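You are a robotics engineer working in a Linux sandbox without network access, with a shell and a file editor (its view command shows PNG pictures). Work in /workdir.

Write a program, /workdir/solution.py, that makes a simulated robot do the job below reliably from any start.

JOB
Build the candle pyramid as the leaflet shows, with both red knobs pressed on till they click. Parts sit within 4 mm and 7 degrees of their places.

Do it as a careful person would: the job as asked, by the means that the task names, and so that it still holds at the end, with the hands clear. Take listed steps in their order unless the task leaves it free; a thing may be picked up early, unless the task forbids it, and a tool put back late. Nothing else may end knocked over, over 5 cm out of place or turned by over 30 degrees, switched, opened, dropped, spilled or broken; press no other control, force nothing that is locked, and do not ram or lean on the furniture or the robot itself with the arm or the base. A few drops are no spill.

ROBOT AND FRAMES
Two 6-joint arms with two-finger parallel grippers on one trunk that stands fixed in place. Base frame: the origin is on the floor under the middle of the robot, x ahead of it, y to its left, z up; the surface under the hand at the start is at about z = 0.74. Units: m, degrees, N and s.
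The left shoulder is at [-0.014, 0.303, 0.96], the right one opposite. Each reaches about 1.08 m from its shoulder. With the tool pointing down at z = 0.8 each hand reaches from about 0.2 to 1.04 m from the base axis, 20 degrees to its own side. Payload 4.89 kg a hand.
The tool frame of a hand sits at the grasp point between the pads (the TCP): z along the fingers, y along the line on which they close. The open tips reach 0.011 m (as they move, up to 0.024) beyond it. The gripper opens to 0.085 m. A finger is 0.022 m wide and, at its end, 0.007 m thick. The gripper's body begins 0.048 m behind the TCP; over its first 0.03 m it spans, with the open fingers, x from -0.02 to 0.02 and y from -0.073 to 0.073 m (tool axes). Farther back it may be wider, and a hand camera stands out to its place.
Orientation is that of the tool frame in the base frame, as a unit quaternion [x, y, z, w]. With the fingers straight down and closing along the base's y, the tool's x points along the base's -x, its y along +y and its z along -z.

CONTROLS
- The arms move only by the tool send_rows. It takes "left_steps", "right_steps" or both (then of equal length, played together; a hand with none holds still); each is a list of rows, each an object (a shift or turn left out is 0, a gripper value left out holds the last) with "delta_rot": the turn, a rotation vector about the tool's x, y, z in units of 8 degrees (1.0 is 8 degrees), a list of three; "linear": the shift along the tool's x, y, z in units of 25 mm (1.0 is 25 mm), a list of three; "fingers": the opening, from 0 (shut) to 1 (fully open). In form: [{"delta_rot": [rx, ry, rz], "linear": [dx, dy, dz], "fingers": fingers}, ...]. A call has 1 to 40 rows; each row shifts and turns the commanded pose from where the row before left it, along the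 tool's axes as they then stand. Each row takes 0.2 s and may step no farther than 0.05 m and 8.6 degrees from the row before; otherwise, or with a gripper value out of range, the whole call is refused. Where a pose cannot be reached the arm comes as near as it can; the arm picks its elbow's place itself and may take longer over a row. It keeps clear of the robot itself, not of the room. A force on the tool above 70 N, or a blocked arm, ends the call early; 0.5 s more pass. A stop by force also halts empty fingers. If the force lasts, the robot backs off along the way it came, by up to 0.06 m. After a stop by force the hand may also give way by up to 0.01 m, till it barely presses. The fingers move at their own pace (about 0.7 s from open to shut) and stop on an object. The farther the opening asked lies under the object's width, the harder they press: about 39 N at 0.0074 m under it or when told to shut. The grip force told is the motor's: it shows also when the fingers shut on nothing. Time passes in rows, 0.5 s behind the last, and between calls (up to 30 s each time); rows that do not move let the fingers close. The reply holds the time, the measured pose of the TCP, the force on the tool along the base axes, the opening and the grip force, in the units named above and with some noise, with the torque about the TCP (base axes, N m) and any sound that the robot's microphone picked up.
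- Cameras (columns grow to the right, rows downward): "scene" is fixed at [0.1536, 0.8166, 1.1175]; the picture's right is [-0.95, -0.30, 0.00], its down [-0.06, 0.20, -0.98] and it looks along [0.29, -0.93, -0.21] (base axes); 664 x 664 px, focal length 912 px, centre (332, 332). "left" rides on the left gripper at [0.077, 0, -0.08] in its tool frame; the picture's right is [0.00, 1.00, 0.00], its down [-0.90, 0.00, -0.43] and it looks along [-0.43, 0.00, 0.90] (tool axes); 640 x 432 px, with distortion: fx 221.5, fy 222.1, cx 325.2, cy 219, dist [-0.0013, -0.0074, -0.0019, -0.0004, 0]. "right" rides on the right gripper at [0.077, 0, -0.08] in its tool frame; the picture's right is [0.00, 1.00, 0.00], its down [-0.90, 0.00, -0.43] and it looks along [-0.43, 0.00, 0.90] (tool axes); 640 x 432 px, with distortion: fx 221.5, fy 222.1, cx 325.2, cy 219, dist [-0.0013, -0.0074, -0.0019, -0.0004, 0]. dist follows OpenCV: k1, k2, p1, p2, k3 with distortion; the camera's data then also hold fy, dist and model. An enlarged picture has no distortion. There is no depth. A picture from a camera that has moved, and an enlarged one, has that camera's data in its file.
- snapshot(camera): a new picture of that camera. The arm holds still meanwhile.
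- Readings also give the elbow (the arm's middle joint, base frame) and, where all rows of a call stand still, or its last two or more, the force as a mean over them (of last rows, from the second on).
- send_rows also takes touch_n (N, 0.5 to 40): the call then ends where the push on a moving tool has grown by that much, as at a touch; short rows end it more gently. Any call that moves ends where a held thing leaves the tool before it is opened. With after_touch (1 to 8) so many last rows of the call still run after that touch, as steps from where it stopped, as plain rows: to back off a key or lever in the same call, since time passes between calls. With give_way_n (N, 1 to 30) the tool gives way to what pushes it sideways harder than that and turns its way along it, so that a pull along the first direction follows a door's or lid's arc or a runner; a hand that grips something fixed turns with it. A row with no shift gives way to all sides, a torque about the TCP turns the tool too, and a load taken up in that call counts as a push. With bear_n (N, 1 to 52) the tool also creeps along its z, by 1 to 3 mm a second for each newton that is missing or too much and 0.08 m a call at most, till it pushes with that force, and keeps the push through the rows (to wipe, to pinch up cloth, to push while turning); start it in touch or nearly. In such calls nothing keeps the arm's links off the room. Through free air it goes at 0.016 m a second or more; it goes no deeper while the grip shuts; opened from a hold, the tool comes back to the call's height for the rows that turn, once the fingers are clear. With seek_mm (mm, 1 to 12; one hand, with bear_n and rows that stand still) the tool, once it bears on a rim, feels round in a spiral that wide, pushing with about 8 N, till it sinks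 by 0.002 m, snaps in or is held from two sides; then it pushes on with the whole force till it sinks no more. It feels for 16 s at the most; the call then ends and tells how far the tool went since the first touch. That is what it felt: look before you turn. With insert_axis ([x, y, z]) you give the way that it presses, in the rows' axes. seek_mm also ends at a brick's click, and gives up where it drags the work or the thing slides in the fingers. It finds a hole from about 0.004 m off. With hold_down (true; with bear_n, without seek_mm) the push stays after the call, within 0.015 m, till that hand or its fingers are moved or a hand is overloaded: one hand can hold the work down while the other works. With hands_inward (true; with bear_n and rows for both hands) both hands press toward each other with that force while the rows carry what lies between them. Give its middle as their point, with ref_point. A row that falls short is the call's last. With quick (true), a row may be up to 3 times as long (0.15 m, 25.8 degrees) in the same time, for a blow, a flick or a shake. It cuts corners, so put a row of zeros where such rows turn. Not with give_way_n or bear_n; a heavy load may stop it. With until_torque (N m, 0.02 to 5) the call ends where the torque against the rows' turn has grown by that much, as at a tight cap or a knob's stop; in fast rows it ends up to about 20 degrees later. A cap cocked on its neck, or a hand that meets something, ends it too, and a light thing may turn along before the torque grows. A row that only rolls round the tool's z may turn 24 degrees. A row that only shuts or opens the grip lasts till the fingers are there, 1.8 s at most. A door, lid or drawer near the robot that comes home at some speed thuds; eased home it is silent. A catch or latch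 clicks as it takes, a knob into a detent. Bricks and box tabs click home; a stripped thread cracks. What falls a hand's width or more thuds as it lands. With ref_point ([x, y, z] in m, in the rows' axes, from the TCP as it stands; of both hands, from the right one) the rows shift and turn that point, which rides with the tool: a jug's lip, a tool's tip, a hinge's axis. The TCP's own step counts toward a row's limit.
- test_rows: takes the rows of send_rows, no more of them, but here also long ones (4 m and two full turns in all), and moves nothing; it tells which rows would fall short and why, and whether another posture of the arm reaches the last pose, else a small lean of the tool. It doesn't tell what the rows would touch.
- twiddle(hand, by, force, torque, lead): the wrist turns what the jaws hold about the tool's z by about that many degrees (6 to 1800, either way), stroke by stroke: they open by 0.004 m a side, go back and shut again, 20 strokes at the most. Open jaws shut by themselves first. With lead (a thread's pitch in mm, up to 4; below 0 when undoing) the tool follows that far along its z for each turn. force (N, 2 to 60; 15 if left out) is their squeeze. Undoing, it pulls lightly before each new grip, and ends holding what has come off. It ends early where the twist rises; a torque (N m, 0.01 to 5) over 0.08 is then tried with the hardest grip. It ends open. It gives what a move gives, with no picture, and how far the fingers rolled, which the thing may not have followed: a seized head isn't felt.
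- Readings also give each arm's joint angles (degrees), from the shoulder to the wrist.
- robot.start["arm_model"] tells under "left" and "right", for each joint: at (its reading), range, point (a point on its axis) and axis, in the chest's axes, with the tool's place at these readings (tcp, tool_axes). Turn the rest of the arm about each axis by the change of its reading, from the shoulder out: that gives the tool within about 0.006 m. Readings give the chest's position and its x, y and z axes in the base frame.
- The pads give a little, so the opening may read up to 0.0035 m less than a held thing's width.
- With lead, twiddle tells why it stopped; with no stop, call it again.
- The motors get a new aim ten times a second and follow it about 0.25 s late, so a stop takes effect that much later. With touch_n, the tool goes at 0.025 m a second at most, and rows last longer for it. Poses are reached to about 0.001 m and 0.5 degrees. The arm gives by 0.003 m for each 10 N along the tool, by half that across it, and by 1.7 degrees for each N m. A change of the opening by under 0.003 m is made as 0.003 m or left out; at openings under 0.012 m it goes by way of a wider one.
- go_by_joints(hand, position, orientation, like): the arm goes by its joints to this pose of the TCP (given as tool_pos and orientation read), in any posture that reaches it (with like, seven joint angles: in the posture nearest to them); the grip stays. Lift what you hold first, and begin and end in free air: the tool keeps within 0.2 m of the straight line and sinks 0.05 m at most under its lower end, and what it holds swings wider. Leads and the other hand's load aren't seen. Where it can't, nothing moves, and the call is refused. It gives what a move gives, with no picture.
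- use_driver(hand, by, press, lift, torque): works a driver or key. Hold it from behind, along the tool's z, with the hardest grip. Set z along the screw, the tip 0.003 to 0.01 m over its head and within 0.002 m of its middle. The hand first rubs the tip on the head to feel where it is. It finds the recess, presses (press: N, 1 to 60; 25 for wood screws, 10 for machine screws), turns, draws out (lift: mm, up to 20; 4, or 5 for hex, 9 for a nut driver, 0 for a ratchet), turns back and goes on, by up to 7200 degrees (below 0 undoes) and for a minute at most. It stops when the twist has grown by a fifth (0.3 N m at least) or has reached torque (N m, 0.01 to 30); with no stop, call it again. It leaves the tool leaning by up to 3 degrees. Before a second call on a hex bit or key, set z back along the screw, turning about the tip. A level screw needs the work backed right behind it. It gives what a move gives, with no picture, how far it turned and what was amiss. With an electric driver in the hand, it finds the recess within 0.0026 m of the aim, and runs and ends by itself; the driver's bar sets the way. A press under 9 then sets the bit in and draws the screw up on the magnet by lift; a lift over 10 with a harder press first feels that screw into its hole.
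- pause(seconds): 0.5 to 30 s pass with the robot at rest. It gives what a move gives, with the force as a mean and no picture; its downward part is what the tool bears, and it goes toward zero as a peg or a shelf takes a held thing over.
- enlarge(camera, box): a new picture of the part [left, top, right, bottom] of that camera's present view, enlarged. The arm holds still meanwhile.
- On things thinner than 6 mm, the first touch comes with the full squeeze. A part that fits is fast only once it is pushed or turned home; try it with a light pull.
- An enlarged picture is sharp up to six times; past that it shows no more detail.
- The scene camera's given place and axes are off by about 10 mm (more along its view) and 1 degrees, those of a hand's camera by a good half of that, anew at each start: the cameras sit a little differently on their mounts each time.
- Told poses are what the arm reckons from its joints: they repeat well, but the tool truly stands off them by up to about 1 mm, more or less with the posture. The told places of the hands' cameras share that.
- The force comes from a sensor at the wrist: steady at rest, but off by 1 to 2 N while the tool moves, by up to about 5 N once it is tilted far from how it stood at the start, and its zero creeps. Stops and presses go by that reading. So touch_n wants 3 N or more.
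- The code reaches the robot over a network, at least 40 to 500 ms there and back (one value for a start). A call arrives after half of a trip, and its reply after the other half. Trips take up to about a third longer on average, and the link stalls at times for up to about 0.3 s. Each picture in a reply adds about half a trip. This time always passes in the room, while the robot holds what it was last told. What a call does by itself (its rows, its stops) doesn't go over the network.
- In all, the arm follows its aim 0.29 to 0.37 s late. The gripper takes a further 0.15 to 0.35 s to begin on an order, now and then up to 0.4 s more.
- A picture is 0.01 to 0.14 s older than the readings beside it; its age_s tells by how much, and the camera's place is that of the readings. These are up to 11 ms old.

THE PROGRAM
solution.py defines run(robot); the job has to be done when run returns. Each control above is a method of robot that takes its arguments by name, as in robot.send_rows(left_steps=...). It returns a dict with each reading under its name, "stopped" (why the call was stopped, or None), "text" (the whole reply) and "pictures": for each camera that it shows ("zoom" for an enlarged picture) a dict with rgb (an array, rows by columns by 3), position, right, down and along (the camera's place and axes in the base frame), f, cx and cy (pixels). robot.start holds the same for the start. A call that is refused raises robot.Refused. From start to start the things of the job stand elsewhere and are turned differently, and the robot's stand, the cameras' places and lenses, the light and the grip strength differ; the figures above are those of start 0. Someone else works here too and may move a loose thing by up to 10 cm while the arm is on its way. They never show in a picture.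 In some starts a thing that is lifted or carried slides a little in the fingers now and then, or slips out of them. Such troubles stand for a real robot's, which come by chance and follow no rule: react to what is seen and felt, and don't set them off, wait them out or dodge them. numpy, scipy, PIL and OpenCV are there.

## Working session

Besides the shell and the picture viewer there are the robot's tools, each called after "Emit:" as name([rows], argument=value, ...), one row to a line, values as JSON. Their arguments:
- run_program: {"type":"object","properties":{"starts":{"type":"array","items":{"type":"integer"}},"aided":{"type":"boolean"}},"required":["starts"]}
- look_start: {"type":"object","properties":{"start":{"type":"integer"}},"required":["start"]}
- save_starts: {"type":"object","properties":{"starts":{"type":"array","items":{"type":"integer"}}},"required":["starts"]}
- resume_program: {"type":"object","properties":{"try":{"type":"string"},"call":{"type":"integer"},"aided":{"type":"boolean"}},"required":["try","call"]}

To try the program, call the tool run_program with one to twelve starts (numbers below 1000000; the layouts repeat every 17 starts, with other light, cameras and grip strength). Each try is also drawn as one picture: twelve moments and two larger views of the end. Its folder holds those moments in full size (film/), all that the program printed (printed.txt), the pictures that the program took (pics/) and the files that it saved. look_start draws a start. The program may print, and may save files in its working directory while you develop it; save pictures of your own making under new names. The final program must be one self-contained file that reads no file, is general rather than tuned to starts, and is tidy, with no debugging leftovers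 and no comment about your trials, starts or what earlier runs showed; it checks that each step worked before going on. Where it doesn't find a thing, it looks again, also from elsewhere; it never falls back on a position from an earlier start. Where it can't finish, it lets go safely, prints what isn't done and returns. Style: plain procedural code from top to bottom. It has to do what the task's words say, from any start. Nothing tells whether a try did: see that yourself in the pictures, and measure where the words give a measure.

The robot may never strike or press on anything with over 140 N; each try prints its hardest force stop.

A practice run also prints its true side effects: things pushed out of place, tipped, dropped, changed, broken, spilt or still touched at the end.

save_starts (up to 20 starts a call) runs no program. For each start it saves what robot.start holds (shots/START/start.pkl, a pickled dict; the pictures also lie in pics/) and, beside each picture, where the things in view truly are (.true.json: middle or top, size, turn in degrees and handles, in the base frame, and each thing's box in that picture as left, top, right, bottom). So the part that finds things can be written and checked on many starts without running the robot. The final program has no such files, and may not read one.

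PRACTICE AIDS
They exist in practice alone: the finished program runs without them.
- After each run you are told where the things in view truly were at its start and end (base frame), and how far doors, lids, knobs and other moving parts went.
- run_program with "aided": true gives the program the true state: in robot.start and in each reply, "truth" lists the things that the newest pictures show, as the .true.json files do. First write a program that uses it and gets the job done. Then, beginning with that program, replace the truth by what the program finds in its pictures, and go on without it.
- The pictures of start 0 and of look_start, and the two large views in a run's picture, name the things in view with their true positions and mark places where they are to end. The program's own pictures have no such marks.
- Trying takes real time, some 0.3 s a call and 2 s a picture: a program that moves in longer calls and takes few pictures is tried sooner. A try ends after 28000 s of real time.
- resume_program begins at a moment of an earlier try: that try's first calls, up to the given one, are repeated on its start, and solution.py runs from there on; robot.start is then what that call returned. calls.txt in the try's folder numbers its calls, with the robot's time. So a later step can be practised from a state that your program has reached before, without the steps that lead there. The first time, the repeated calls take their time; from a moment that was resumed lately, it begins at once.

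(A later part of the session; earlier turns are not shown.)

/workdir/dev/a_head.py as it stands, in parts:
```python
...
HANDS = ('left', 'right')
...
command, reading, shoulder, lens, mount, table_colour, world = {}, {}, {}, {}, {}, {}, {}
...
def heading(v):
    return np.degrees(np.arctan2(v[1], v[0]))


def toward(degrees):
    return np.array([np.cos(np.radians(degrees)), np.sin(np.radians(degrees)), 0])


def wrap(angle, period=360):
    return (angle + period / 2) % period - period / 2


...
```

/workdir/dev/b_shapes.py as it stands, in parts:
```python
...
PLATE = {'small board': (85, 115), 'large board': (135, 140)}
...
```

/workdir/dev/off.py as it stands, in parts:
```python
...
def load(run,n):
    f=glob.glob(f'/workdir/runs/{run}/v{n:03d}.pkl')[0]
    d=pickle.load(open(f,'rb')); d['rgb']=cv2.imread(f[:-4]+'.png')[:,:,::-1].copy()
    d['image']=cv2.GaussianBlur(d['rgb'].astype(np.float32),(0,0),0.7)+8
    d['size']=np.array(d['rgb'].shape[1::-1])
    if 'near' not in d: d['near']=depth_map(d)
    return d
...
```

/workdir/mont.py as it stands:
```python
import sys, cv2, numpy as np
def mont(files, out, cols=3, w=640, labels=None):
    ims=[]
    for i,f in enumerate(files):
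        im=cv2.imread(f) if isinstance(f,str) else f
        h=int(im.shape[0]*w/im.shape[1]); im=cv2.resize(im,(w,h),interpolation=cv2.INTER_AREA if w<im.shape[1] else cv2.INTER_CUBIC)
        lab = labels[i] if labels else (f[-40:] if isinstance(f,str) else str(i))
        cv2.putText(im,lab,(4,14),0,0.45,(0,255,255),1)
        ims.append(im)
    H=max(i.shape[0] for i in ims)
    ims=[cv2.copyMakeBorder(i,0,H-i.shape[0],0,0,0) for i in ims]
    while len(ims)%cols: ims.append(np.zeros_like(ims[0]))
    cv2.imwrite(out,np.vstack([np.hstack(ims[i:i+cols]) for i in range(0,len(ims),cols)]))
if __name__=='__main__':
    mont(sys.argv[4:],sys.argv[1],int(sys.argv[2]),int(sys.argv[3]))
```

```bash
cd /workdir/dev; cat i_hands.py j_build.py dev.py; cat off.py sub.py resume.sh
```

```text
# ---------------------------------------------------------------- taking and placing

def seize(robot, part, plan):
    """Comes down round a part and shuts the fingers on it."""
    hand, kind = plan['hand'], part['kind']
    fly(robot, hand, raised(plan['pick'], plan['rise']), width=opening(kind))
    touched = go(robot, hand, plan['pick'], step=0.005, rest=1, touch_n=6)
    short = (reading[hand]['pose'] - plan['pick'])[2, 3]
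    if touched: log('  down', touched, (reading[hand]['pose'] - plan['pick'])[:3, 3] / MM, reading[hand]['force'])
    if short < 0.003:
        settle(robot, hand, raised(plan['pick'], short + 0.0005 if touched else 0))
        offset = carry(inv(reading[hand]['pose']), plan['pick'][:3, 3]) * [1, 0, 1]
        width = set_fingers(robot, hand, 0)
        log('  shut', width / MM, reading[hand]['force'], (reading[hand]['pose'] - plan['pick'])[:3, 3] / MM)
        if abs(width - GRIP[kind][3] * MM) < 0.003:
            part.update(hand=hand, grip=shifted(plan['grip'], offset), turned=plan['turned'], floor=0, came_from=part['pose'], tries=0)
            return
        set_fingers(robot, hand, opening(kind))
    raise Trouble(f'the fingers did not get round the {kind}')


def lower(robot, part, seat, depth):
    """Brings the held part down toward a seat so deep, till it touches; tells how far short of it it ended."""
    hand, goal = part['hand'], seat @ inv(part['grip'])
    go(robot, hand, raised(goal, max(depth + 0.003, (command[hand] - goal)[2, 3])), step=0.02)
    settle(robot, hand, raised(goal, depth + 0.003))
    idle = reading[hand]['force'][2]
    touched = go(robot, hand, raised(goal, -0.003), step=0.002, rest=2, touch_n=7)
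    log('  lower', (part['pose'] - seat)[:3, 3] / MM, reading[hand]['force'], touched, heard())
    unload(robot, hand, idle)
    return (part['pose'] - seat)[2, 3]


def unload(robot, hand, idle):
    """Draws the tool up slowly till it no longer presses; idle is what the force read in free air."""
    for _ in range(5):
        push = reading[hand]['force'][2] - idle
        if push < 2.5:
            break
        go(robot, hand, raised(command[hand], push * 0.0003), step=0.002, rest=2)


def press(robot, hand, way, force):
    """Pushes down a little at a time, till the tool has gone this far, bears with this force or something clicks."""
    idle, end = reading[hand]['force'][2], reading[hand]['pose'][2, 3] - way
    for _ in range(24):
        push = reading[hand]['force'][2] - idle
        if push > force or reading[hand]['pose'][2, 3] + push * 0.0001 < end or clicked():
            break
        go(robot, hand, raised(command[hand], -0.002), step=0.001, rest=2, touch_n=25)
    log('   pressed', push, (reading[hand]['pose'][2, 3] - end) / MM, reading[hand]['force'][:2], sounds)
    unload(robot, hand, idle)


def clicked():
    return any('snap' in sound or 'click' in sound for sound in sounds)


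def insert(robot, part, seat, depth):
    """Puts the held part into a seat, feeling round for the hole if it lands on the rim; tells whether it went in."""
    hand, kind = part['hand'], part['kind']
    across = unit(command[hand][:3, 1] * [1, 1, 0])
    ahead = np.cross(Z, across)
    sounds.clear()
    for forth, aside in ((0, 0), (1.3, 0), (-1.3, 0), (0, 1.3), (0, -1.3), (2.6, 0), (-2.6, 0)):
        aim = shifted(seat, (forth * ahead + aside * across) * MM)
        short = lower(robot, part, aim, depth)
        if kind in TIGHT and 0.0022 < short < depth - 0.0015:
            press(robot, hand, short, 28)
            short = (part['pose'] - aim)[2, 3]
        if short < max(depth - 0.003, 0.003):
            return True
        go(robot, hand, raised(command[hand], 0.006), step=0.002)
        measure_grip(robot, hand, part)
    return False


def let_go(robot, part):
    """Opens the fingers and draws them up clear of the part."""
    hand, kind = part.pop('hand'), part['kind']
    set_fingers(robot, hand, opening(kind))
    go(robot, hand, within_reach(hand, raised(command[hand], rise_for(kind, part['pose'], command[hand]))), step=0.01)


def set_down(robot, part, rest):
    """Puts the held part down outside the pyramid."""
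    hand, kind = part['hand'], part['kind']
    depth = SUNK[kind] * MM if kind in SUNK and tilt(rest) < 8 else 0
    fly(robot, hand, within_reach(hand, raised(rest @ inv(part['grip']), depth + 0.025)))
    measure_grip(robot, hand, part)
    if not insert(robot, part, rest, depth):
        lower(robot, part, rest, depth)
    let_go(robot, part)
    part.update(loose_part(kind, part['pose']))


def put_back(robot, part):
    """Puts the held part back where it came from, or else on a clear spot of the table."""
    tree, cloth = obstacles(), cKDTree(world['cloth'])
    rests = [part['came_from']] + [spun(rest, a) for rest in resting_places(part) for a in range(0, 360, 30)]
    rests = (rest for rest in rests if placing_risk(part['hand'], part['kind'], part['grip'], rest, 0, 0.005, tree, cloth) < np.inf)
    set_down(robot, part, next(rests, part['came_from']))


def push_home(robot, hand, part):
    """Presses on the top of a seated part with the shut finger tips."""
    top, tree, balls = carry(part['pose'], (TIGHT[part['kind']] * MM + 0.008) * Z), obstacles(part), hand_balls(0.0)
    yaw = heading(top - shoulder[hand])
    poses = [frame(top, pointing(yaw, lean, roll)) @ frame(-finger_reach(0) * Z) for lean in (0, 10, 20, 30) for roll in range(-150, 151, 30)]
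    poses = [pose for pose in poses if reachable(hand, pose) and gaps(hand, raised(pose, -0.016), balls, tree).min() > 0.002]
    if not poses:
        raise Trouble(f"there is no room to press the {part['kind']} home")
    above = min(poses, key=lambda pose: posture_change(hand, pose) + 10 * angle_between(pose[:3, 2], -Z))
    set_fingers(robot, hand, 0)
    fly(robot, hand, raised(above, 0.02))
    settle(robot, hand, above)
    sounds.clear()
    go(robot, hand, raised(above, -0.012), step=0.002, rest=1, touch_n=5)
    log('   tips', (reading[hand]['pose'] - above)[:3, 3] / MM, sounds)
    press(robot, hand, 0.012, 52 if part['kind'] == 'knob' else 42)
    part.update(pressed=part['pressed'] + 1, clicked=part['clicked'] or clicked())
    go(robot, hand, raised(above, 0.02), step=0.01)
    set_fingers(robot, hand, 0.06)


def retreat(robot, hand):
    """Draws a hand straight up out of the work."""
    command[hand] = reading[hand]['pose']
    if not held(hand) and reading[hand]['width'] > 0.003 and reading[hand]['squeeze'] > 8:
        set_fingers(robot, hand, reading[hand]['width'] + 0.012)
    if command[hand][2, 3] < 0.98:
        go(robot, hand, within_reach(hand, raised(command[hand], 0.98 - command[hand][2, 3])), step=0.005, touch_n=20)
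    if not held(hand) and abs(reading[hand]['width'] - 0.06) > 0.01:
        set_fingers(robot, hand, 0.06)


# ---------------------------------------------------------------- building

# The seats in the leaflet's order: what goes there, what it goes into or onto, its place (on the turntable, or else on
# the base) and how deep it goes (mm).
SEATS = [(('turntable',), 'base', (0, 0, -8), 10),
         *[(FIGURES, 'turntable', (x, y, 12), 7) for x, y in NICHES],
         *[(('candle',), 'base', (x, y, -11), 12.4) for x, y in CUPS],
         *[(('pillar',), 'base', (x, y, -10), 10) for x, y in POSTS],
         (('spindle',), 'turntable', (0, 0, 19), 20),
         (('beam',), 'pillar', (0, 0, 100), 22),
         *[(('knob',), 'pillar', (x, y, 112), 10) for x, y in POSTS],
         (('wheel',), 'spindle', (0, 0, 137), 14)]
# The parts that may need a push, with the height of their tops (mm).
TIGHT = {'candle': 63, 'pillar': 132, 'spindle': 140, 'knob': 21}


def open_seats():
    return [seat for seat in SEATS if all(part['seat'] != seat for part in built())]


def pose_of(seat):
    _, host, spot, _ = seat
    pose = built(host)[0]['pose'] if host == 'turntable' and built(host) else raised(world['base'], -0.008 * (host == 'turntable'))
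    return frame(carry(pose, np.multiply(spot, MM)), turn(Z, heading(pose[:3, 0])))


def home_of(part):
    """The pose in its seat that is nearest to a part's present one."""
    seat = pose_of(part['seat'])
    off = heading(part['pose'][:3, 0]) - heading(seat[:3, 0])
    return spun(seat, off - wrap(off, PERIOD[part['kind']]) if part['kind'] in PERIOD else off)


def errors_of(part):
    """How far a part's middle is beside and above its place (mm), and how far the part is turned from it (degrees)."""
    home, middle = home_of(part), middle_of(part['kind'])
    x, y, z = (carry(part['pose'], middle) - carry(home, middle)) / MM
    return np.hypot(x, y), z, np.degrees(Rotation.from_matrix((inv(home) @ part['pose'])[:3, :3]).magnitude())


def sits_well(part):
    aside, above, turned = errors_of(part)
    return aside < 2.7 and abs(above) < 2.5 and turned < 4.5


def measure_seat(robot, hand, near, seat):
    """Looks at what a seat is in or on, and gives the seat's pose."""
    host, depth, target = seat[1], seat[3] * MM, pose_of(seat)
    if host == 'base':
        measure_base(robot, hand, near, target[:3, 3] + depth * Z)
        return pose_of(seat)
    if host == 'turntable':
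        if not inspect(robot, hand, near, built(host)[0], 1.5):
            raise Trouble('the turntable is not where it was')
        return pose_of(seat)
    rods = built('pillar') if seat[0] == ('beam',) else [min(built(host), key=lambda rod: apart(rod['pose'], target))]
    tops = [measure_top(robot, hand, near, rod) for rod in rods]
    off = wrap(heading(tops[0] - tops[1]) - heading(target[:3, 0]), 180) if len(tops) == 2 else 0
    return spun(frame(np.mean(tops, 0) - depth * Z, target[:3, :3]), off)


def place(robot, part, seat):
    """Carries the held part to its seat, measures both, and puts it in."""
    hand, kind, depth = part['hand'], part['kind'], seat[3] * MM
    part['tries'] += 1
    for _ in range(3):
        turned = choose_turn(part, pose_of(seat), depth)
        over = within_reach(hand, raised(spun(pose_of(seat), turned) @ inv(part['grip']), depth + (0.05 if kind == 'beam' else 0.02)))
        fly(robot, hand, over)
        target = spun(measure_seat(robot, hand, over, seat), turned)
        if kind == 'beam':
            top = measure_top(robot, hand, over, built('spindle')[0])
        fly(robot, hand, over)
        if not measure_grip(robot, hand, part):
            raise Trouble(f'the {kind} cannot be made out in the fingers')
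        if placing_risk(hand, kind, part['grip'], target, depth, 0.005, obstacles(), cKDTree(world['cloth'])) < np.inf:
            break
    else:
        raise Trouble(f'there is no room to put the {kind} in')
    threaded = kind != 'beam' or insert(robot, part, frame(top - 0.010 * Z, target[:3, :3]), 0.010)
    if not (threaded and insert(robot, part, target, depth)):
        raise Trouble(f'the {kind} does not go in')
    part.update(seat=seat, floor=target[2, 3] + (depth if kind in SUNK else 0), clicked=clicked(), pressed=0)
    let_go(robot, part)
    part['pose'] = spun(target, -turned)


def straighten(robot, hand, part):
    """Grips a part that is askew in its seat and sets it right."""
    plan, floor = choose_grasp(part, part['pose'], 0, hands=[hand]), part['floor']
    if not plan:
        raise Trouble(f"the {part['kind']} cannot be set right")
    home = home_of(part)
    seize(robot, part, plan)
    seat = part.pop('seat')
    go(robot, hand, raised(home @ inv(part['grip']), max(0, (part['pose'] - home)[2, 3])), step=0.002, rest=2, touch_n=15)
    idle = reading[hand]['force'][2]
    go(robot, hand, raised(home @ inv(part['grip']), -0.002), step=0.002, rest=2, touch_n=7)
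    unload(robot, hand, idle)
    let_go(robot, part)
    part.update(seat=seat, pose=home, floor=floor)


def secure(robot, hand, part):
    """Looks how a part sits in its seat, and presses it home or sets it right if need be."""
    kind = part['kind']
    for _ in range(4):
        near = command[hand] if apart(command[hand], part['pose']) < 0.05 else lookout(hand, part)
        there = inspect(robot, hand, near, part, 2)
        aside, above, turned = errors_of(part)
        log('  seated', kind, there, aside, above, turned, part['clicked'])
        if not there or apart(part['pose'], home_of(part)) > 0.005 or above > part['seat'][3] - 1 or tilt(part['pose']) > 20:
            del part['seat']
            raise Trouble(f'the {kind} is not in its seat')
        if kind in TIGHT and aside < 2.7 and part['pressed'] < 2 and (above > 2 or kind == 'knob' and not part['clicked']):
            push_home(robot, hand, part)
        elif not sits_well(part):
            straighten(robot, hand, part)
        else:
            return
    raise Trouble(f'the {kind} does not sit right')


def review(robot):
    """Looks at all that is built from three sides, and sees to the parts that do not sit well."""
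    hand = min(HANDS, key=lambda hand: np.linalg.norm(world['base'][:3, 3] - shoulder[hand]))
    make_room(robot, hand)
    views = list(round_base(robot, hand, ((-90, 0, 0.26), (0, 20, 0.28), (90, 0, 0.26))))
    views = [dict(view, near=depth_map(view, built())) for view in views]
    pose, share = fit(slabs()[0], views, (2, 2, 1, 0.15, 0.15, 1))
    log('review', [v['n'] for v in views], share, (pose - world['base'])[:3, 3] / MM)
    if share < 0.4:
        raise Trouble('the base is not where it was')
    move_base(pose)
    for part in built('wheel') or sorted(built(), key=lambda part: SEATS.index(part['seat'])):
        others = [thing for thing in parts if thing is not part]
        pose, share = refit(part, [dict(view, near=depth_map(view, others)) for view in views], 2)
        log('  review', part['kind'], share, np.array(errors_of(dict(part, pose=pose))))
        if share < 0.45 or not sits_well(dict(part, pose=pose)) or part['kind'] == 'knob' and not (part['clicked'] or part['pressed'] > 1):
            try:
                secure(robot, hand, part)
            except Trouble:
                if 'seat' in part:
                    raise


def choose_way(part, seat):
    """The plan for a part, and the resting place that it leads to if the part has to be gripped anew."""
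    target, depth = pose_of(seat), seat[3] * MM
    plan = choose_grasp(part, target, depth)
    if plan and plan['cost'] < 3.4:
        return None, plan
    rest, relay = choose_relay(part, target, depth, plan['cost'] + 0.5 if plan else np.inf)
    return (rest, relay) if relay else (None, plan)


def fetch(robot, seat):
    """Takes the part that is easiest to get for a seat; gives it, and the place to lay it if it must be gripped anew."""
    def ease(part):
        plan = choose_grasp(part, pose_of(seat), seat[3] * MM)
        return plan['cost'] if plan else np.inf
    choice = [part for part in parts if part['kind'] in seat[0] and 'seat' not in part]
    if not choice:
        raise Trouble(f"no {' or '.join(seat[0])} was found")
    part, looked = min(choice, key=ease), []
    while True:
        rest, plan = choose_way(part, seat)
        hand = plan['hand'] if plan else min(HANDS, key=lambda hand: np.linalg.norm(part['pose'][:3, 3] - shoulder[hand]))
        log(part['kind'], seat[2], hand, plan and ('slant', plan['slant'], 'firm', round(plan['firm'], 1), 'cost', round(plan['cost'], 2)), 'relay' * (rest is not None))
        make_room(robot, hand)
        if hand in looked:
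            break
        looked.append(hand)
        if abs(reading[hand]['width'] - 0.06) > 0.01:
            set_fingers(robot, hand, 0.06)
        near = within_reach(hand, raised(plan['pick'], plan['rise'] + 0.01)) if plan else lookout(hand, part)
        if not inspect(robot, hand, near, part, 4):
            mistaken.append(part)
            raise Trouble(f"the {part['kind']} is not where it was")
    if not plan:
        raise Trouble(f"the {part['kind']} cannot be taken")
    failed.append((part['kind'], hand, plan['pick']))
    seize(robot, part, plan)
    go(robot, hand, raised(plan['pick'], plan['rise']), step=0.008)
    return part, rest


def fill(robot, seat):
    """Does the next step toward filling a seat."""
    part, rest = in_hand(), None
    if part and (part['tries'] > 1 or part['kind'] not in seat[0]):
        put_back(robot, part)
        review(robot)
        return
    if part:
        make_room(robot, part['hand'])
    else:
        part, rest = fetch(robot, seat)
    if rest is not None:
        set_down(robot, part, spun(rest, part['turned']))
    else:
        hand = part['hand']
        place(robot, part, seat)
        secure(robot, hand, part)
    failed[-1:] = []


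def take_stock(robot, attempt):
    """Raises both hands, checks what is built, and finds all other parts."""
    for hand in HANDS:
        retreat(robot, hand)
    views = survey(robot, attempt)
    if built() and not in_hand():
        review(robot)
    parts[:] = [part for part in parts if 'seat' in part or 'hand' in part]
    hiding = [part for part in built() if part['kind'] != 'turntable']
    find_all([dict(view, near=np.minimum(view['near'], depth_map(view, hiding))) for view in views])


def finish(robot):
    """Puts down what a hand still holds, and takes both hands clear."""
    for hand in HANDS:
        try:
            retreat(robot, hand)
            if held(hand):
                put_back(robot, held(hand))
            park(robot, hand)
        except (Trouble, robot.Refused) as trouble:
            print(f'The {hand} hand could not be put away: {trouble}.')


def run(robot):
    wake(robot)
    setbacks = []
    while len(setbacks) < 20 and setbacks.count(len(built())) < 6:
        try:
            take_stock(robot, len(setbacks))
            while open_seats():
                checkpoint()
                if open_seats()[0][0] in (('spindle',), ('wheel',)) and not in_hand():
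                    review(robot)
                fill(robot, open_seats()[0])
            break
        except (Trouble, robot.Refused) as trouble:
            log('TROUBLE', trouble)
            print(f'Setback: {trouble}.')
            setbacks.append(len(built()))
    finish(robot)
    undone = [' or '.join(seat[0]) + ' not in place' for seat in open_seats()]
    undone += [part['kind'] + ' askew' for part in built() if not sits_well(part)]
    undone += ['no click heard from a knob' for part in built('knob') if not part['clicked']]
    print('Not done: ' + ', '.join(undone) + '.' if undone else 'The pyramid is built.')

import pickle, time, os, base64, traceback
np.set_printoptions(precision=2, suppress=True, linewidth=200)
T0 = [time.time(), 0.0, 0, 0]
LAST = [None]
RESUME = None
LOGF = open('log.txt', 'w')
def heard(): return [l for l in LAST[0]['text'].split('\n') if 'heard' in l]
def log(*a):
    print(f'[{T0[1]:.0f}|{T0[3]}]', *[round(float(x), 2) if isinstance(x, (float, np.floating)) else x for x in a], file=LOGF, flush=True)
_look, _note, _run, _take_stock = look, note, run, take_stock
def note(reply):
    T0[1] = reply['time']; LAST[0] = reply; return _note(reply)
def look(robot, hand, points=None, thing=None, margin=0.012):
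    v = _look(robot, hand, points, thing, margin); T0[2] += 1; v['n'] = T0[2]
    d = {k: x for k, x in v.items() if k != 'image'}
    d.update(world={k: x for k, x in world.items() if k not in ('cloth', 'table')}, parts=[dict(p) for p in parts], table=dict(table_colour), time=T0[1], thing=thing and dict(thing), mounts=dict(mount))
    cv2.imwrite(f'v{T0[2]:03d}.png', robot.last['pictures']['zoom']['rgb'][:, :, ::-1]); pickle.dump(d, open(f'v{T0[2]:03d}.pkl', 'wb'))
    return v
STATE = ('command', 'reading', 'shoulder', 'lens', 'mount', 'table_colour', 'world', 'parts', 'failed', 'mistaken')
def checkpoint():
    pickle.dump(({k: globals()[k] for k in STATE}, T0), open(f'state{T0[3]}.pkl', 'wb'))
def take_stock(robot, attempt):
    if RESUME is None or attempt: return _take_stock(robot, attempt)
    S, t = pickle.loads(base64.b64decode(RESUME)); T0[1:] = t[1:]
    for k in S:
        if isinstance(S[k], dict): globals()[k].update(S[k])
        else: globals()[k][:] = S[k]
    for p in parts:
        if 'seat' in p: p['seat'] = next(s for s in SEATS if s[0] == p['seat'][0] and s[2][:2] == p['seat'][2][:2]); p.setdefault('clicked', False); p.setdefault('pressed', 0)
    world['calibrated'] = list(HANDS)
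    note(robot.start)
class Counted:
    def __init__(s, r): s.r, s.start, s.Refused = r, r.start, r.Refused
    def __getattr__(s, name):
        def call(**k):
            s.last = getattr(s.r, name)(**k); T0[3] += 1; return s.last
        return call
def run(robot):
    try: _run(Counted(robot))
    except Exception: log('CRASH', traceback.format_exc()); raise
    finally: log('real', time.time() - T0[0])
import glob,sys,pickle,json,time
for _f in sorted(glob.glob('/workdir/dev/[a-k]_*.py')): exec(compile(open(_f).read(),_f,'exec'))
np.set_printoptions(precision=4,suppress=True,linewidth=200)
def log(*a): print(*[round(float(x),4) if isinstance(x,(float,np.floating)) else x for x in a])
shoulder.update(left=np.array([.06,.42,.96]),right=np.array([.06,-.42,.96])); mount.update(left=CAMERA,right=CAMERA)
def load(run,n):
    f=glob.glob(f'/workdir/runs/{run}/v{n:03d}.pkl')[0]
    d=pickle.load(open(f,'rb')); d['rgb']=cv2.imread(f[:-4]+'.png')[:,:,::-1].copy()
    d['image']=cv2.GaussianBlur(d['rgb'].astype(np.float32),(0,0),0.7)+8
    d['size']=np.array(d['rgb'].shape[1::-1])
    if 'near' not in d: d['near']=depth_map(d)
    return d
def draw(view,pts,im=None,col=(0,255,0),scale=1):
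    if im is None: im=cv2.resize(view['rgb'][:,:,::-1],None,fx=scale,fy=scale,interpolation=cv2.INTER_CUBIC)
    for u in project(view,pts): cv2.circle(im,tuple(np.round(((u+.5)*scale-.5)*16).astype(int).clip(-99999,99999).tolist()),12,col,-1,cv2.LINE_AA,4)
    return im
def overlay(view,kind,pose,im=None,col=(255,255,0),scale=1,others=()):
    P=carry(pose,outline(kind,carry(inv(pose),view['camera'][:3,3])/MM)[:,:3]*MM)
    return draw(view,P[in_sight(view,P)],im,col,scale)
def truth(s):
    T={}
    for c in ('scene','left','right'):
        for t in json.load(open(f'/workdir/shots/{s%17}/pics/000_{c}.true.json'))['things']: T[(t['name'],tuple(t['centre']))]=t
    return list(T.values())
sys.path.append('/workdir')
from mont import mont
def state(run):
    d=glob.glob(f'/workdir/runs/{run}')[0]
    st=pickle.load(open(d+'/state.pkl','rb')); mount.update(st['mount']); table_colour.update(st['table']); world.clear(); world['base']=st['base']; parts.clear(); shoulder.update(st['shoulder'])
    import re
    ns=[int(x) for l in open(d+'/log.txt') if 'overview' in l for x in re.findall(r'\d+',l.split('overview')[1])]
    V=[load(run,n) for n in ns]
    for h in HANDS: learn_table_colour(h,[v for v in V if v['hand']==h])
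    return V
NAMES={'thin candle':'candle','turned pillar':'pillar','wooden tree':'tree','wooden snowman':'snowman','thin spindle':'spindle','white turntable':'turntable','green beam':'beam','vane wheel':'wheel','round knob':'knob'}
MID={'candle':31.5,'pillar':66,'tree':27.5,'snowman':26.5,'spindle':70,'turntable':19.5,'beam':6,'wheel':20,'knob':10.5}
def err(s,kind,pose):
    c=carry(pose,MID[kind]*MM*Z); T=[t for t in truth(s) if NAMES.get(t['name'])==kind]
    if not T: return -1.
    return min(np.linalg.norm(c-t['centre']) for t in T)/MM
for _h in HANDS: lens[_h]=dict(f=221.5,centre=np.array([325.,219]),size=np.array([640,432])); command[_h]=frame([.4,-.6*SIDE[_h],1.06],pointing(0)); reading[_h]=dict(pose=command[_h],width=.085,squeeze=0)
def scatter(sets,title='',W=620,H=520):
    A=np.vstack([s[0] for s in sets if len(s[0])]); lo,hi=A.min(0),A.max(0); pad=(hi-lo)*.04+1e-9; lo=lo-pad; hi=hi+pad
    im=np.full((H,W,3),255,np.uint8); f=lambda p:(int((p[0]-lo[0])/(hi[0]-lo[0])*W),int(H-(p[1]-lo[1])/(hi[1]-lo[1])*H))
    for k in (0,1):
        st=10**np.floor(np.log10((hi-lo)[k]/3)); st*=5 if (hi-lo)[k]/st>20 else 2 if (hi-lo)[k]/st>12 else 1
        for x in np.arange(np.ceil(lo[k]/st)*st,hi[k],st):
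            a,b=((x,lo[1]),(x,hi[1])) if k==0 else ((lo[0],x),(hi[0],x)); cv2.line(im,f(a),f(b),(220,220,220)); cv2.putText(im,f'{x:.3g}',(f(a)[0]+2,f(a)[1]-3),0,.4,(0,0,0))
    for P,c,r in sets:
        for p in P: cv2.circle(im,f(p),r,c,-1)
    cv2.putText(im,title,(200,14),0,.55,(0,0,0)); return im
def loadstate(run,call):
    S,t=pickle.load(open(f'/workdir/runs/{run}/state{call}.pkl','rb'))
    for k in S:
        if isinstance(S[k],dict): globals()[k].clear(); globals()[k].update(S[k])
        else: globals()[k][:]=S[k]
    for p in parts:
        if 'seat' in p: p['seat']=next(s for s in SEATS if s[0]==p['seat'][0] and s[2][:2]==p['seat'][2][:2])
def dry():
    g=globals(); g['passable']=lambda *a:True
    def send(robot,hand,poses,width=None,**k):
        for i,p in enumerate(poses):
            a,s,l=posture(hand,p); print('   ',i+1,hand,p[:3,3].round(3),a.round(),round(s,3),reachable(hand,p),'wrist',l[0,:3].round(2))
        if poses: command[hand]=poses[-1]; reading[hand]['pose']=poses[-1]
    g['send']=send
    class Stop(Exception): pass
    def look(*a,**k): print('look'); return None
    g['look']=look
def sub(f,a,b):
    s=open(f).read(); assert s.count(a)==1,(f,s.count(a),a); open(f,'w').write(s.replace(a,b))
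def func(f,name,new):
    import re
    s=open(f).read(); m=re.search(r'^def '+name+r'\(.*?(?=^\S|\Z)',s[s.index('def '+name+'('):].replace('\ndef ','\n\0def ').replace('\0',''),re.S|re.M)
    i=s.index('def '+name+'('); n=re.search(r'\n\n\n+(?=\S)',s[i:]); j=i+n.start() if n else len(s.rstrip())
    open(f,'w').write(s[:i]+new.strip('\n')+s[j:])
#!/bin/bash
# usage: resume.sh run call
cd /workdir/dev
python3 -c "
import base64;print('RESUME =',repr(base64.b64encode(open('/workdir/runs/$1/state$2.pkl','rb').read()).decode()))" > /tmp/resume.py
./build.sh /tmp/resume.py $3
```

```bash
cd /workdir/dev; cat t28.py; echo ------; cat t29.py; echo -----; cat t32.py; echo ----; cat t31.py; ls ../runs; cat ../runs/021_start13/pics/$(ls ../runs/021_start13/pics | grep json | sed -n 10p)
```

```text
from t26 import *
import re
run=sys.argv[1]
D={d[0]:d for d in data(run)}
def fixed(v):
    n=v['n']; h=v['hand']
    E=np.mean([d[2]@CAMERA@inv(d[3]) for k,d in D.items() if d[1]==h and k<=n],0)
    tool=E@D[n][3]@inv(CAMERA)
    return dict(v,tool=tool,camera=tool@v['mounts'][h])
for l in open(f'/workdir/runs/{run}/log.txt'):
    m=re.search(r'  (base|top \w+|inspect \w+) \[(\d+), (\d+)\] share ([\d.]+)',l)
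    if not m: continue
    V=[load(run,int(m.group(k))) for k in (2,3)]; th=V[0]['thing']; what=m.group(1); out=[]
    for W in (V,[fixed(v) for v in V]):
        if what=='base': r=fit(th,W,(2,2,1,.15,.15,1))
        elif what[:3]=='top': r=fit(th,W,(.5,.5,.7,2,2,0) if 'spin' in what else (.5,.5,.7,.7,.7,0))
        else: r=refit(th,W,3)
        out.append(r)
    print(what,V[0]['n'],m.group(4),round(out[0][1],2),'->',round(out[1][1],2),((out[1][0]-out[0][0])[:3,3]/MM).round(1),round(V[0]['f']))
------
from t26 import *
import re
run=sys.argv[1]
D={d[0]:d for d in data(run)}
def fixed(v):
    n=v['n']; h=v['hand']
    E=np.mean([d[2]@CAMERA@inv(d[3]) for k,d in D.items() if d[1]==h and k<=n],0)
    tool=E@D[n][3]@inv(CAMERA)
    return dict(v,tool=tool,camera=tool@v['mounts'][h])
for l in open(f'/workdir/runs/{run}/log.txt'):
    m=re.search(r'  (base) \[(\d+), (\d+)\] share ([\d.]+)',l)
    if not m: continue
    V=[fixed(load(run,int(m.group(k)))) for k in (2,3)]; th=V[0]['thing']
    R=[fit(th,[v],(2,2,2,.7,.7,1)) for v in V]
    d=inv(R[0][0])@R[1][0]; b=(V[1]['tool']-V[0]['tool'])[:3,3]
    print(V[0]['n'],V[0]['hand'],posture(V[0]['hand'],V[0]['tool'])[0].round(),m.group(4),[round(r[1],2) for r in R],'diff',((R[1][0]-R[0][0])[:3,3]/MM).round(1),Rotation.from_matrix(d[:3,:3]).as_rotvec(degrees=True).round(2),'baseline',(b/MM).round(),'z',round(R[0][0][2,3]/MM,1),round(V[0]['f']))
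-----
from off import *
import off
def views_of(run,ns):
    V=[load(run,n) for n in ns]; world.clear(); world.update(V[-1]['world']); world['cloth']=np.zeros((0,3)); parts.clear(); mount.update(V[-1]['mounts'])
    for h in HANDS: learn_table_colour(h,[v for v in V if v['hand']==h])
    return V
if __name__=='__main__':
    V=views_of('021_start3',[8,9,10,11,18,19,20,21]); off.log=lambda *a:None; find_all(V); off.log=print
    parts[:]=[p for p in parts if p['kind']!='snowman']
    ch=atlas(V,world['base'][:3,3],0.55); F=find_loose(ch,'snowman',4)
    ims=[]
    for p in F[:2]:
        print(p['pose'][:3,3],refit(p,V,3)[1])
        for v in V[4:]:
            im=overlay(v,'snowman',p['pose'],scale=3); u=((project(v,carry(p['pose'],0.026*Z))+.5)*3).astype(int)
            ims.append(cv2.getRectSubPix(im,(240,240),(float(u[0]),float(u[1]))))
    mont(ims,'/workdir/v/m.png',4,300)
----
from off import *
import off
off.log=lambda *a:None
def ortho(V,c,half=0.8,cell=0.004,z=TABLE):
    n=int(2*half/cell); g=np.stack(np.meshgrid(np.arange(n),np.arange(n),indexing='ij'),-1)*cell+np.array(c[:2])-half
    P=np.concatenate([g,np.full((n,n,1),z)],-1); best=np.full((n,n),9.); im=np.zeros((n,n,3),np.uint8)
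    for v in V:
        ok=in_sight(v,P.reshape(-1,3)).reshape(n,n); d=np.linalg.norm(P-v['camera'][:3,3],axis=2); u=project(v,P)
        s=cv2.remap(v['rgb'],u.astype(np.float32),None,cv2.INTER_LINEAR); m=ok&(d<best); im[m]=s[m][:,::-1]; best[m]=d[m]
    return im,lambda p:(int((p[1]-c[1]+half)/cell),int((p[0]-c[0]+half)/cell))
ims=[]
for s in range(102,119):
    V=state(f'*_start{s}'); find_all(V); c=world['base'][:3,3]
    im,f=ortho(V,c); ch=atlas(V,c,0.55); T=np.uint8(table_top(ch))
    cs=cv2.findContours(T,cv2.RETR_EXTERNAL,cv2.CHAIN_APPROX_SIMPLE)[0][0][:,0,::-1]*CELL+ch['corner']
    cv2.polylines(im,[np.int32([f(p) for p in cs])],True,(0,255,255))
    for v in V: cv2.circle(im,f(v['tool'][:3,3]),3,(0,0,255),-1)
    for h in HANDS: cv2.circle(im,f(shoulder[h]),5,(255,0,0),-1); cv2.circle(im,f(parking(h)[:3,3]),3,(255,0,255),-1)
    L=carry(world['leaflet'],LEAFLET*MM); cv2.polylines(im,[np.int32([f(p) for p in L])],True,(0,255,0))
    ims.append((s%17,im[::-1,::-1].copy()))
    print(s%17,c[:2].round(3),[ (k,round(heading(world[k][:3,0])),world[k][:2,3].round(2)) for k in ('leaflet',*PLATE)])
    pickle.dump((dict(world),list(parts)),open(f'/workdir/v/world{s%17}.pkl','wb'))
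ims.sort(key=lambda a:a[0])
mont([i for _,i in ims],'/workdir/v/m.png',5,400,[str(s) for s,_ in ims])
002_start0
003_start7
005_start1
006_start13
007_start1
007_start18
008_start0
008_start2
009_start102
009_start103
009_start104
009_start105
009_start106
009_start107
009_start108
009_start109
009_start110
010_start111
010_start112
010_start113
010_start114
010_start115
010_start116
010_start117
010_start118
011_start1
011_start7
012_start7
013_start0
013_start13
013_start7
013_start9
014_start0
014_start7
015_start0
015_start13
016_start0
017_start0
018_start0
019_start0
020_start0
021_start1
021_start10
021_start13
021_start3
021_start5
021_start7
022_start10
023_start10
024_start10
025_start10
026_start3
{"position": [0.3553, -0.3031, 1.1296], "right": [-0.1567, 0.9877, 0.0003], "down": [0.8897, 0.1411, 0.4342], "along": [0.4288, 0.0683, -0.9008], "f": 193.8, "cx": 327.7, "cy": 216.9, "age_s": 0.117}
```

```bash
cd /workdir/dev; grep -n "TROUBLE" ../runs/021_start13/log.txt | head -5; awk '/TROUBLE/{c++} c<2' ../runs/021_start13/log.txt | grep -v "^ " | tail -150 | grep -v "test " | tail -12 | cut -c1-220; grep "test " ../runs/021_start13/log.txt | head -2 | cut -c1-400; grep -n "near\|again" ../runs/021_start3/log.txt | cut -c1-200 | head; python3 - <<'E'
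from off import *
for s in range(17):
    W,P=pickle.load(open(f'/workdir/v/world{s}.pkl','rb'))
    h=heading(W['leaflet'][:3,0]); d=h+np.mean([0]+[wrap(heading(W[k][:3,0])-h,90) for k in PLATE])
    m=np.mean([W[k][:3,3] for k in PLATE],0); u=toward(d)
    print(s,round(d),round(h),round(wrap(heading(W['base'][:3,0])-d,180)),'base',round((W['base'][:3,3]-m)@u,3),'leaflet',round((W['leaflet'][:3,3]-m)@u,3),'shoulders',[round((shoulder[k]-m)@u,2) for k in HANDS], W['base'][:2,3].round(2))
E
```

```text
87:[461|274] TROUBLE the base is not where it was
187:[948|570] TROUBLE the pillar is not where it was
205:[1017|610] TROUBLE the pillar is not where it was
228:[1112|662] TROUBLE the turntable cannot be set right
236:[1175|701] TROUBLE the turntable cannot be set right
[882|527]    grip 108 0.83 0.96
[882|527]   grip 108 share 0.96 shift [-0.2   0.26  1.26] foot [0.54 0.24 1.25] turn [ 0.14  0.02 -0.  ]
[894|532]   lower [1.07 0.03 1.3 ] [0.4 0.4 0.8] True []
[904|540]   inspect spindle [109, 110] share 0.87 moved [0.35 0.22 0.15] at [ 0.48 -0.32  0.77] tilt 0.43
[904|540]   seated spindle True 0.55 0.15 0.43 False
[904|540] beam (0, 0, 100) right ('slant', np.float64(0.0), 'firm', np.float64(7.0), 'cost', np.float64(0.44)) 
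[914|547]   inspect beam [111, 112] share 0.62 moved [ 0.43 -0.32  0.1 ] at [ 0.35 -0.57  0.76] tilt 0.31
[914|547] beam (0, 0, 100) right ('slant', np.float64(0.0), 'firm', np.float64(7.0), 'cost', np.float64(0.31)) 
[929|555]   shut 24.1 [ 0.4 -0.1  0.3] [-0.85 -0.5   0.  ]
[931|557]    carry [[0.35, -0.57, 0.81], [0.35, -0.57, 0.96], [0.48, -0.32, 0.96], [0.48, -0.32, 0.96]]
[942|564]   top pillar [113, 114] share 0.51 moved [-0.2   1.65  0.  ] tilt 0.11
[948|570]   top pillar [115, 116] share 0.27 moved [-0.88  2.23 -0.13] tilt 0.84
[1254|752]    test right hand would fall short: row 9 (row 9: the arm would meet the robot's body; short by 0.012 m and 2.0 degrees; no clear posture reaches the last pose from here; it does with the tool turned by [-4.0, 14.0, -1.0] degrees about the base axes)
[1254|753]    test right hand would fall short: row 9 (row 9: the arm would meet the robot's body; short by 0.012 m and 2.0 degrees; no clear posture reaches the last pose from here; it does with the tool turned by [-4.0, 14.0, -1.0] degrees about the base axes)
67:[324|193]    near 0.87 [(0.69, 100), (0.65, 99), (0.65, 99), (0.65, 99), (0.37, 84)]
68:[324|193]   again tree [49, 50] share 0.69 moved [ 5.97 -0.97 10.06] tilt 99.97
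108:[524|316]    near 0.42 [(0.18, 150), (0.18, 29), (0.17, 164), (0.17, 129), (0.16, 138)]
109:[524|316]   again snowman [74, 75] share 0.47 moved [ 0.05  0.15 -0.32] tilt 0.36
228:[1161|748]    near 0.11 []
229:[1161|748]   again knob [146, 147] share 0.4 moved [ 0.11 -0.29  0.3 ] tilt 0.35
237:[1209|783]    near 0.91 [(0.72, 165), (0.72, 2), (0.72, 0), (0.7, 0), (0.66, 167)]
238:[1209|783]   again knob [152, 153] share 0.72 moved [-0.46  0.6  17.7 ] tilt 165.49
279:[1377|868]    near 0.06 []
280:[1377|868]   again knob [172, 173] share 0.49 moved [0.05 0.09 0.38] tilt 0.05
0 -4 -12 45 base 0.047 leaflet 0.248 shoulders [np.float64(-0.46), np.float64(-0.4)] [ 0.52 -0.31]
1 42 38 86 base 0.014 leaflet 0.261 shoulders [np.float64(-0.19), np.float64(-0.74)] [0.64 0.07]
2 46 41 86 base 0.001 leaflet 0.201 shoulders [np.float64(-0.18), np.float64(-0.78)] [0.73 0.02]
3 48 50 -88 base 0.07 leaflet 0.258 shoulders [np.float64(-0.11), np.float64(-0.73)] [0.75 0.04]
4 -1 1 -72 base 0.041 leaflet 0.249 shoulders [np.float64(-0.42), np.float64(-0.41)] [ 0.51 -0.36]
5 43 34 88 base 0.007 leaflet 0.237 shoulders [np.float64(-0.27), np.float64(-0.84)] [0.63 0.21]
6 45 50 17 base 0.06 leaflet 0.275 shoulders [np.float64(-0.13), np.float64(-0.72)] [0.68 0.07]
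7 46 47 12 base 0.042 leaflet 0.18 shoulders [np.float64(-0.19), np.float64(-0.79)] [0.72 0.11]
8 40 42 -17 base 0.032 leaflet 0.236 shoulders [np.float64(-0.2), np.float64(-0.73)] [0.65 0.06]
9 47 55 -87 base 0.006 leaflet 0.217 shoulders [np.float64(-0.12), np.float64(-0.74)] [0.68 0.02]
10 43 41 -76 base -0.006 leaflet 0.16 shoulders [np.float64(-0.18), np.float64(-0.75)] [0.64 0.05]
11 42 49 14 base 0.051 leaflet 0.229 shoulders [np.float64(-0.21), np.float64(-0.78)] [0.75 0.06]
12 47 51 -76 base 0.006 leaflet 0.253 shoulders [np.float64(-0.11), np.float64(-0.72)] [0.63 0.05]
13 2 1 44 base 0.02 leaflet 0.224 shoulders [np.float64(-0.38), np.float64(-0.41)] [ 0.48 -0.32]
14 44 49 22 base 0.011 leaflet 0.282 shoulders [np.float64(-0.24), np.float64(-0.82)] [0.67 0.15]
15 49 48 4 base 0.012 leaflet 0.215 shoulders [np.float64(-0.08), np.float64(-0.72)] [0.63 0.05]
16 43 42 -88 base 0.02 leaflet 0.186 shoulders [np.float64(-0.14), np.float64(-0.71)] [0.65 0.02]
```

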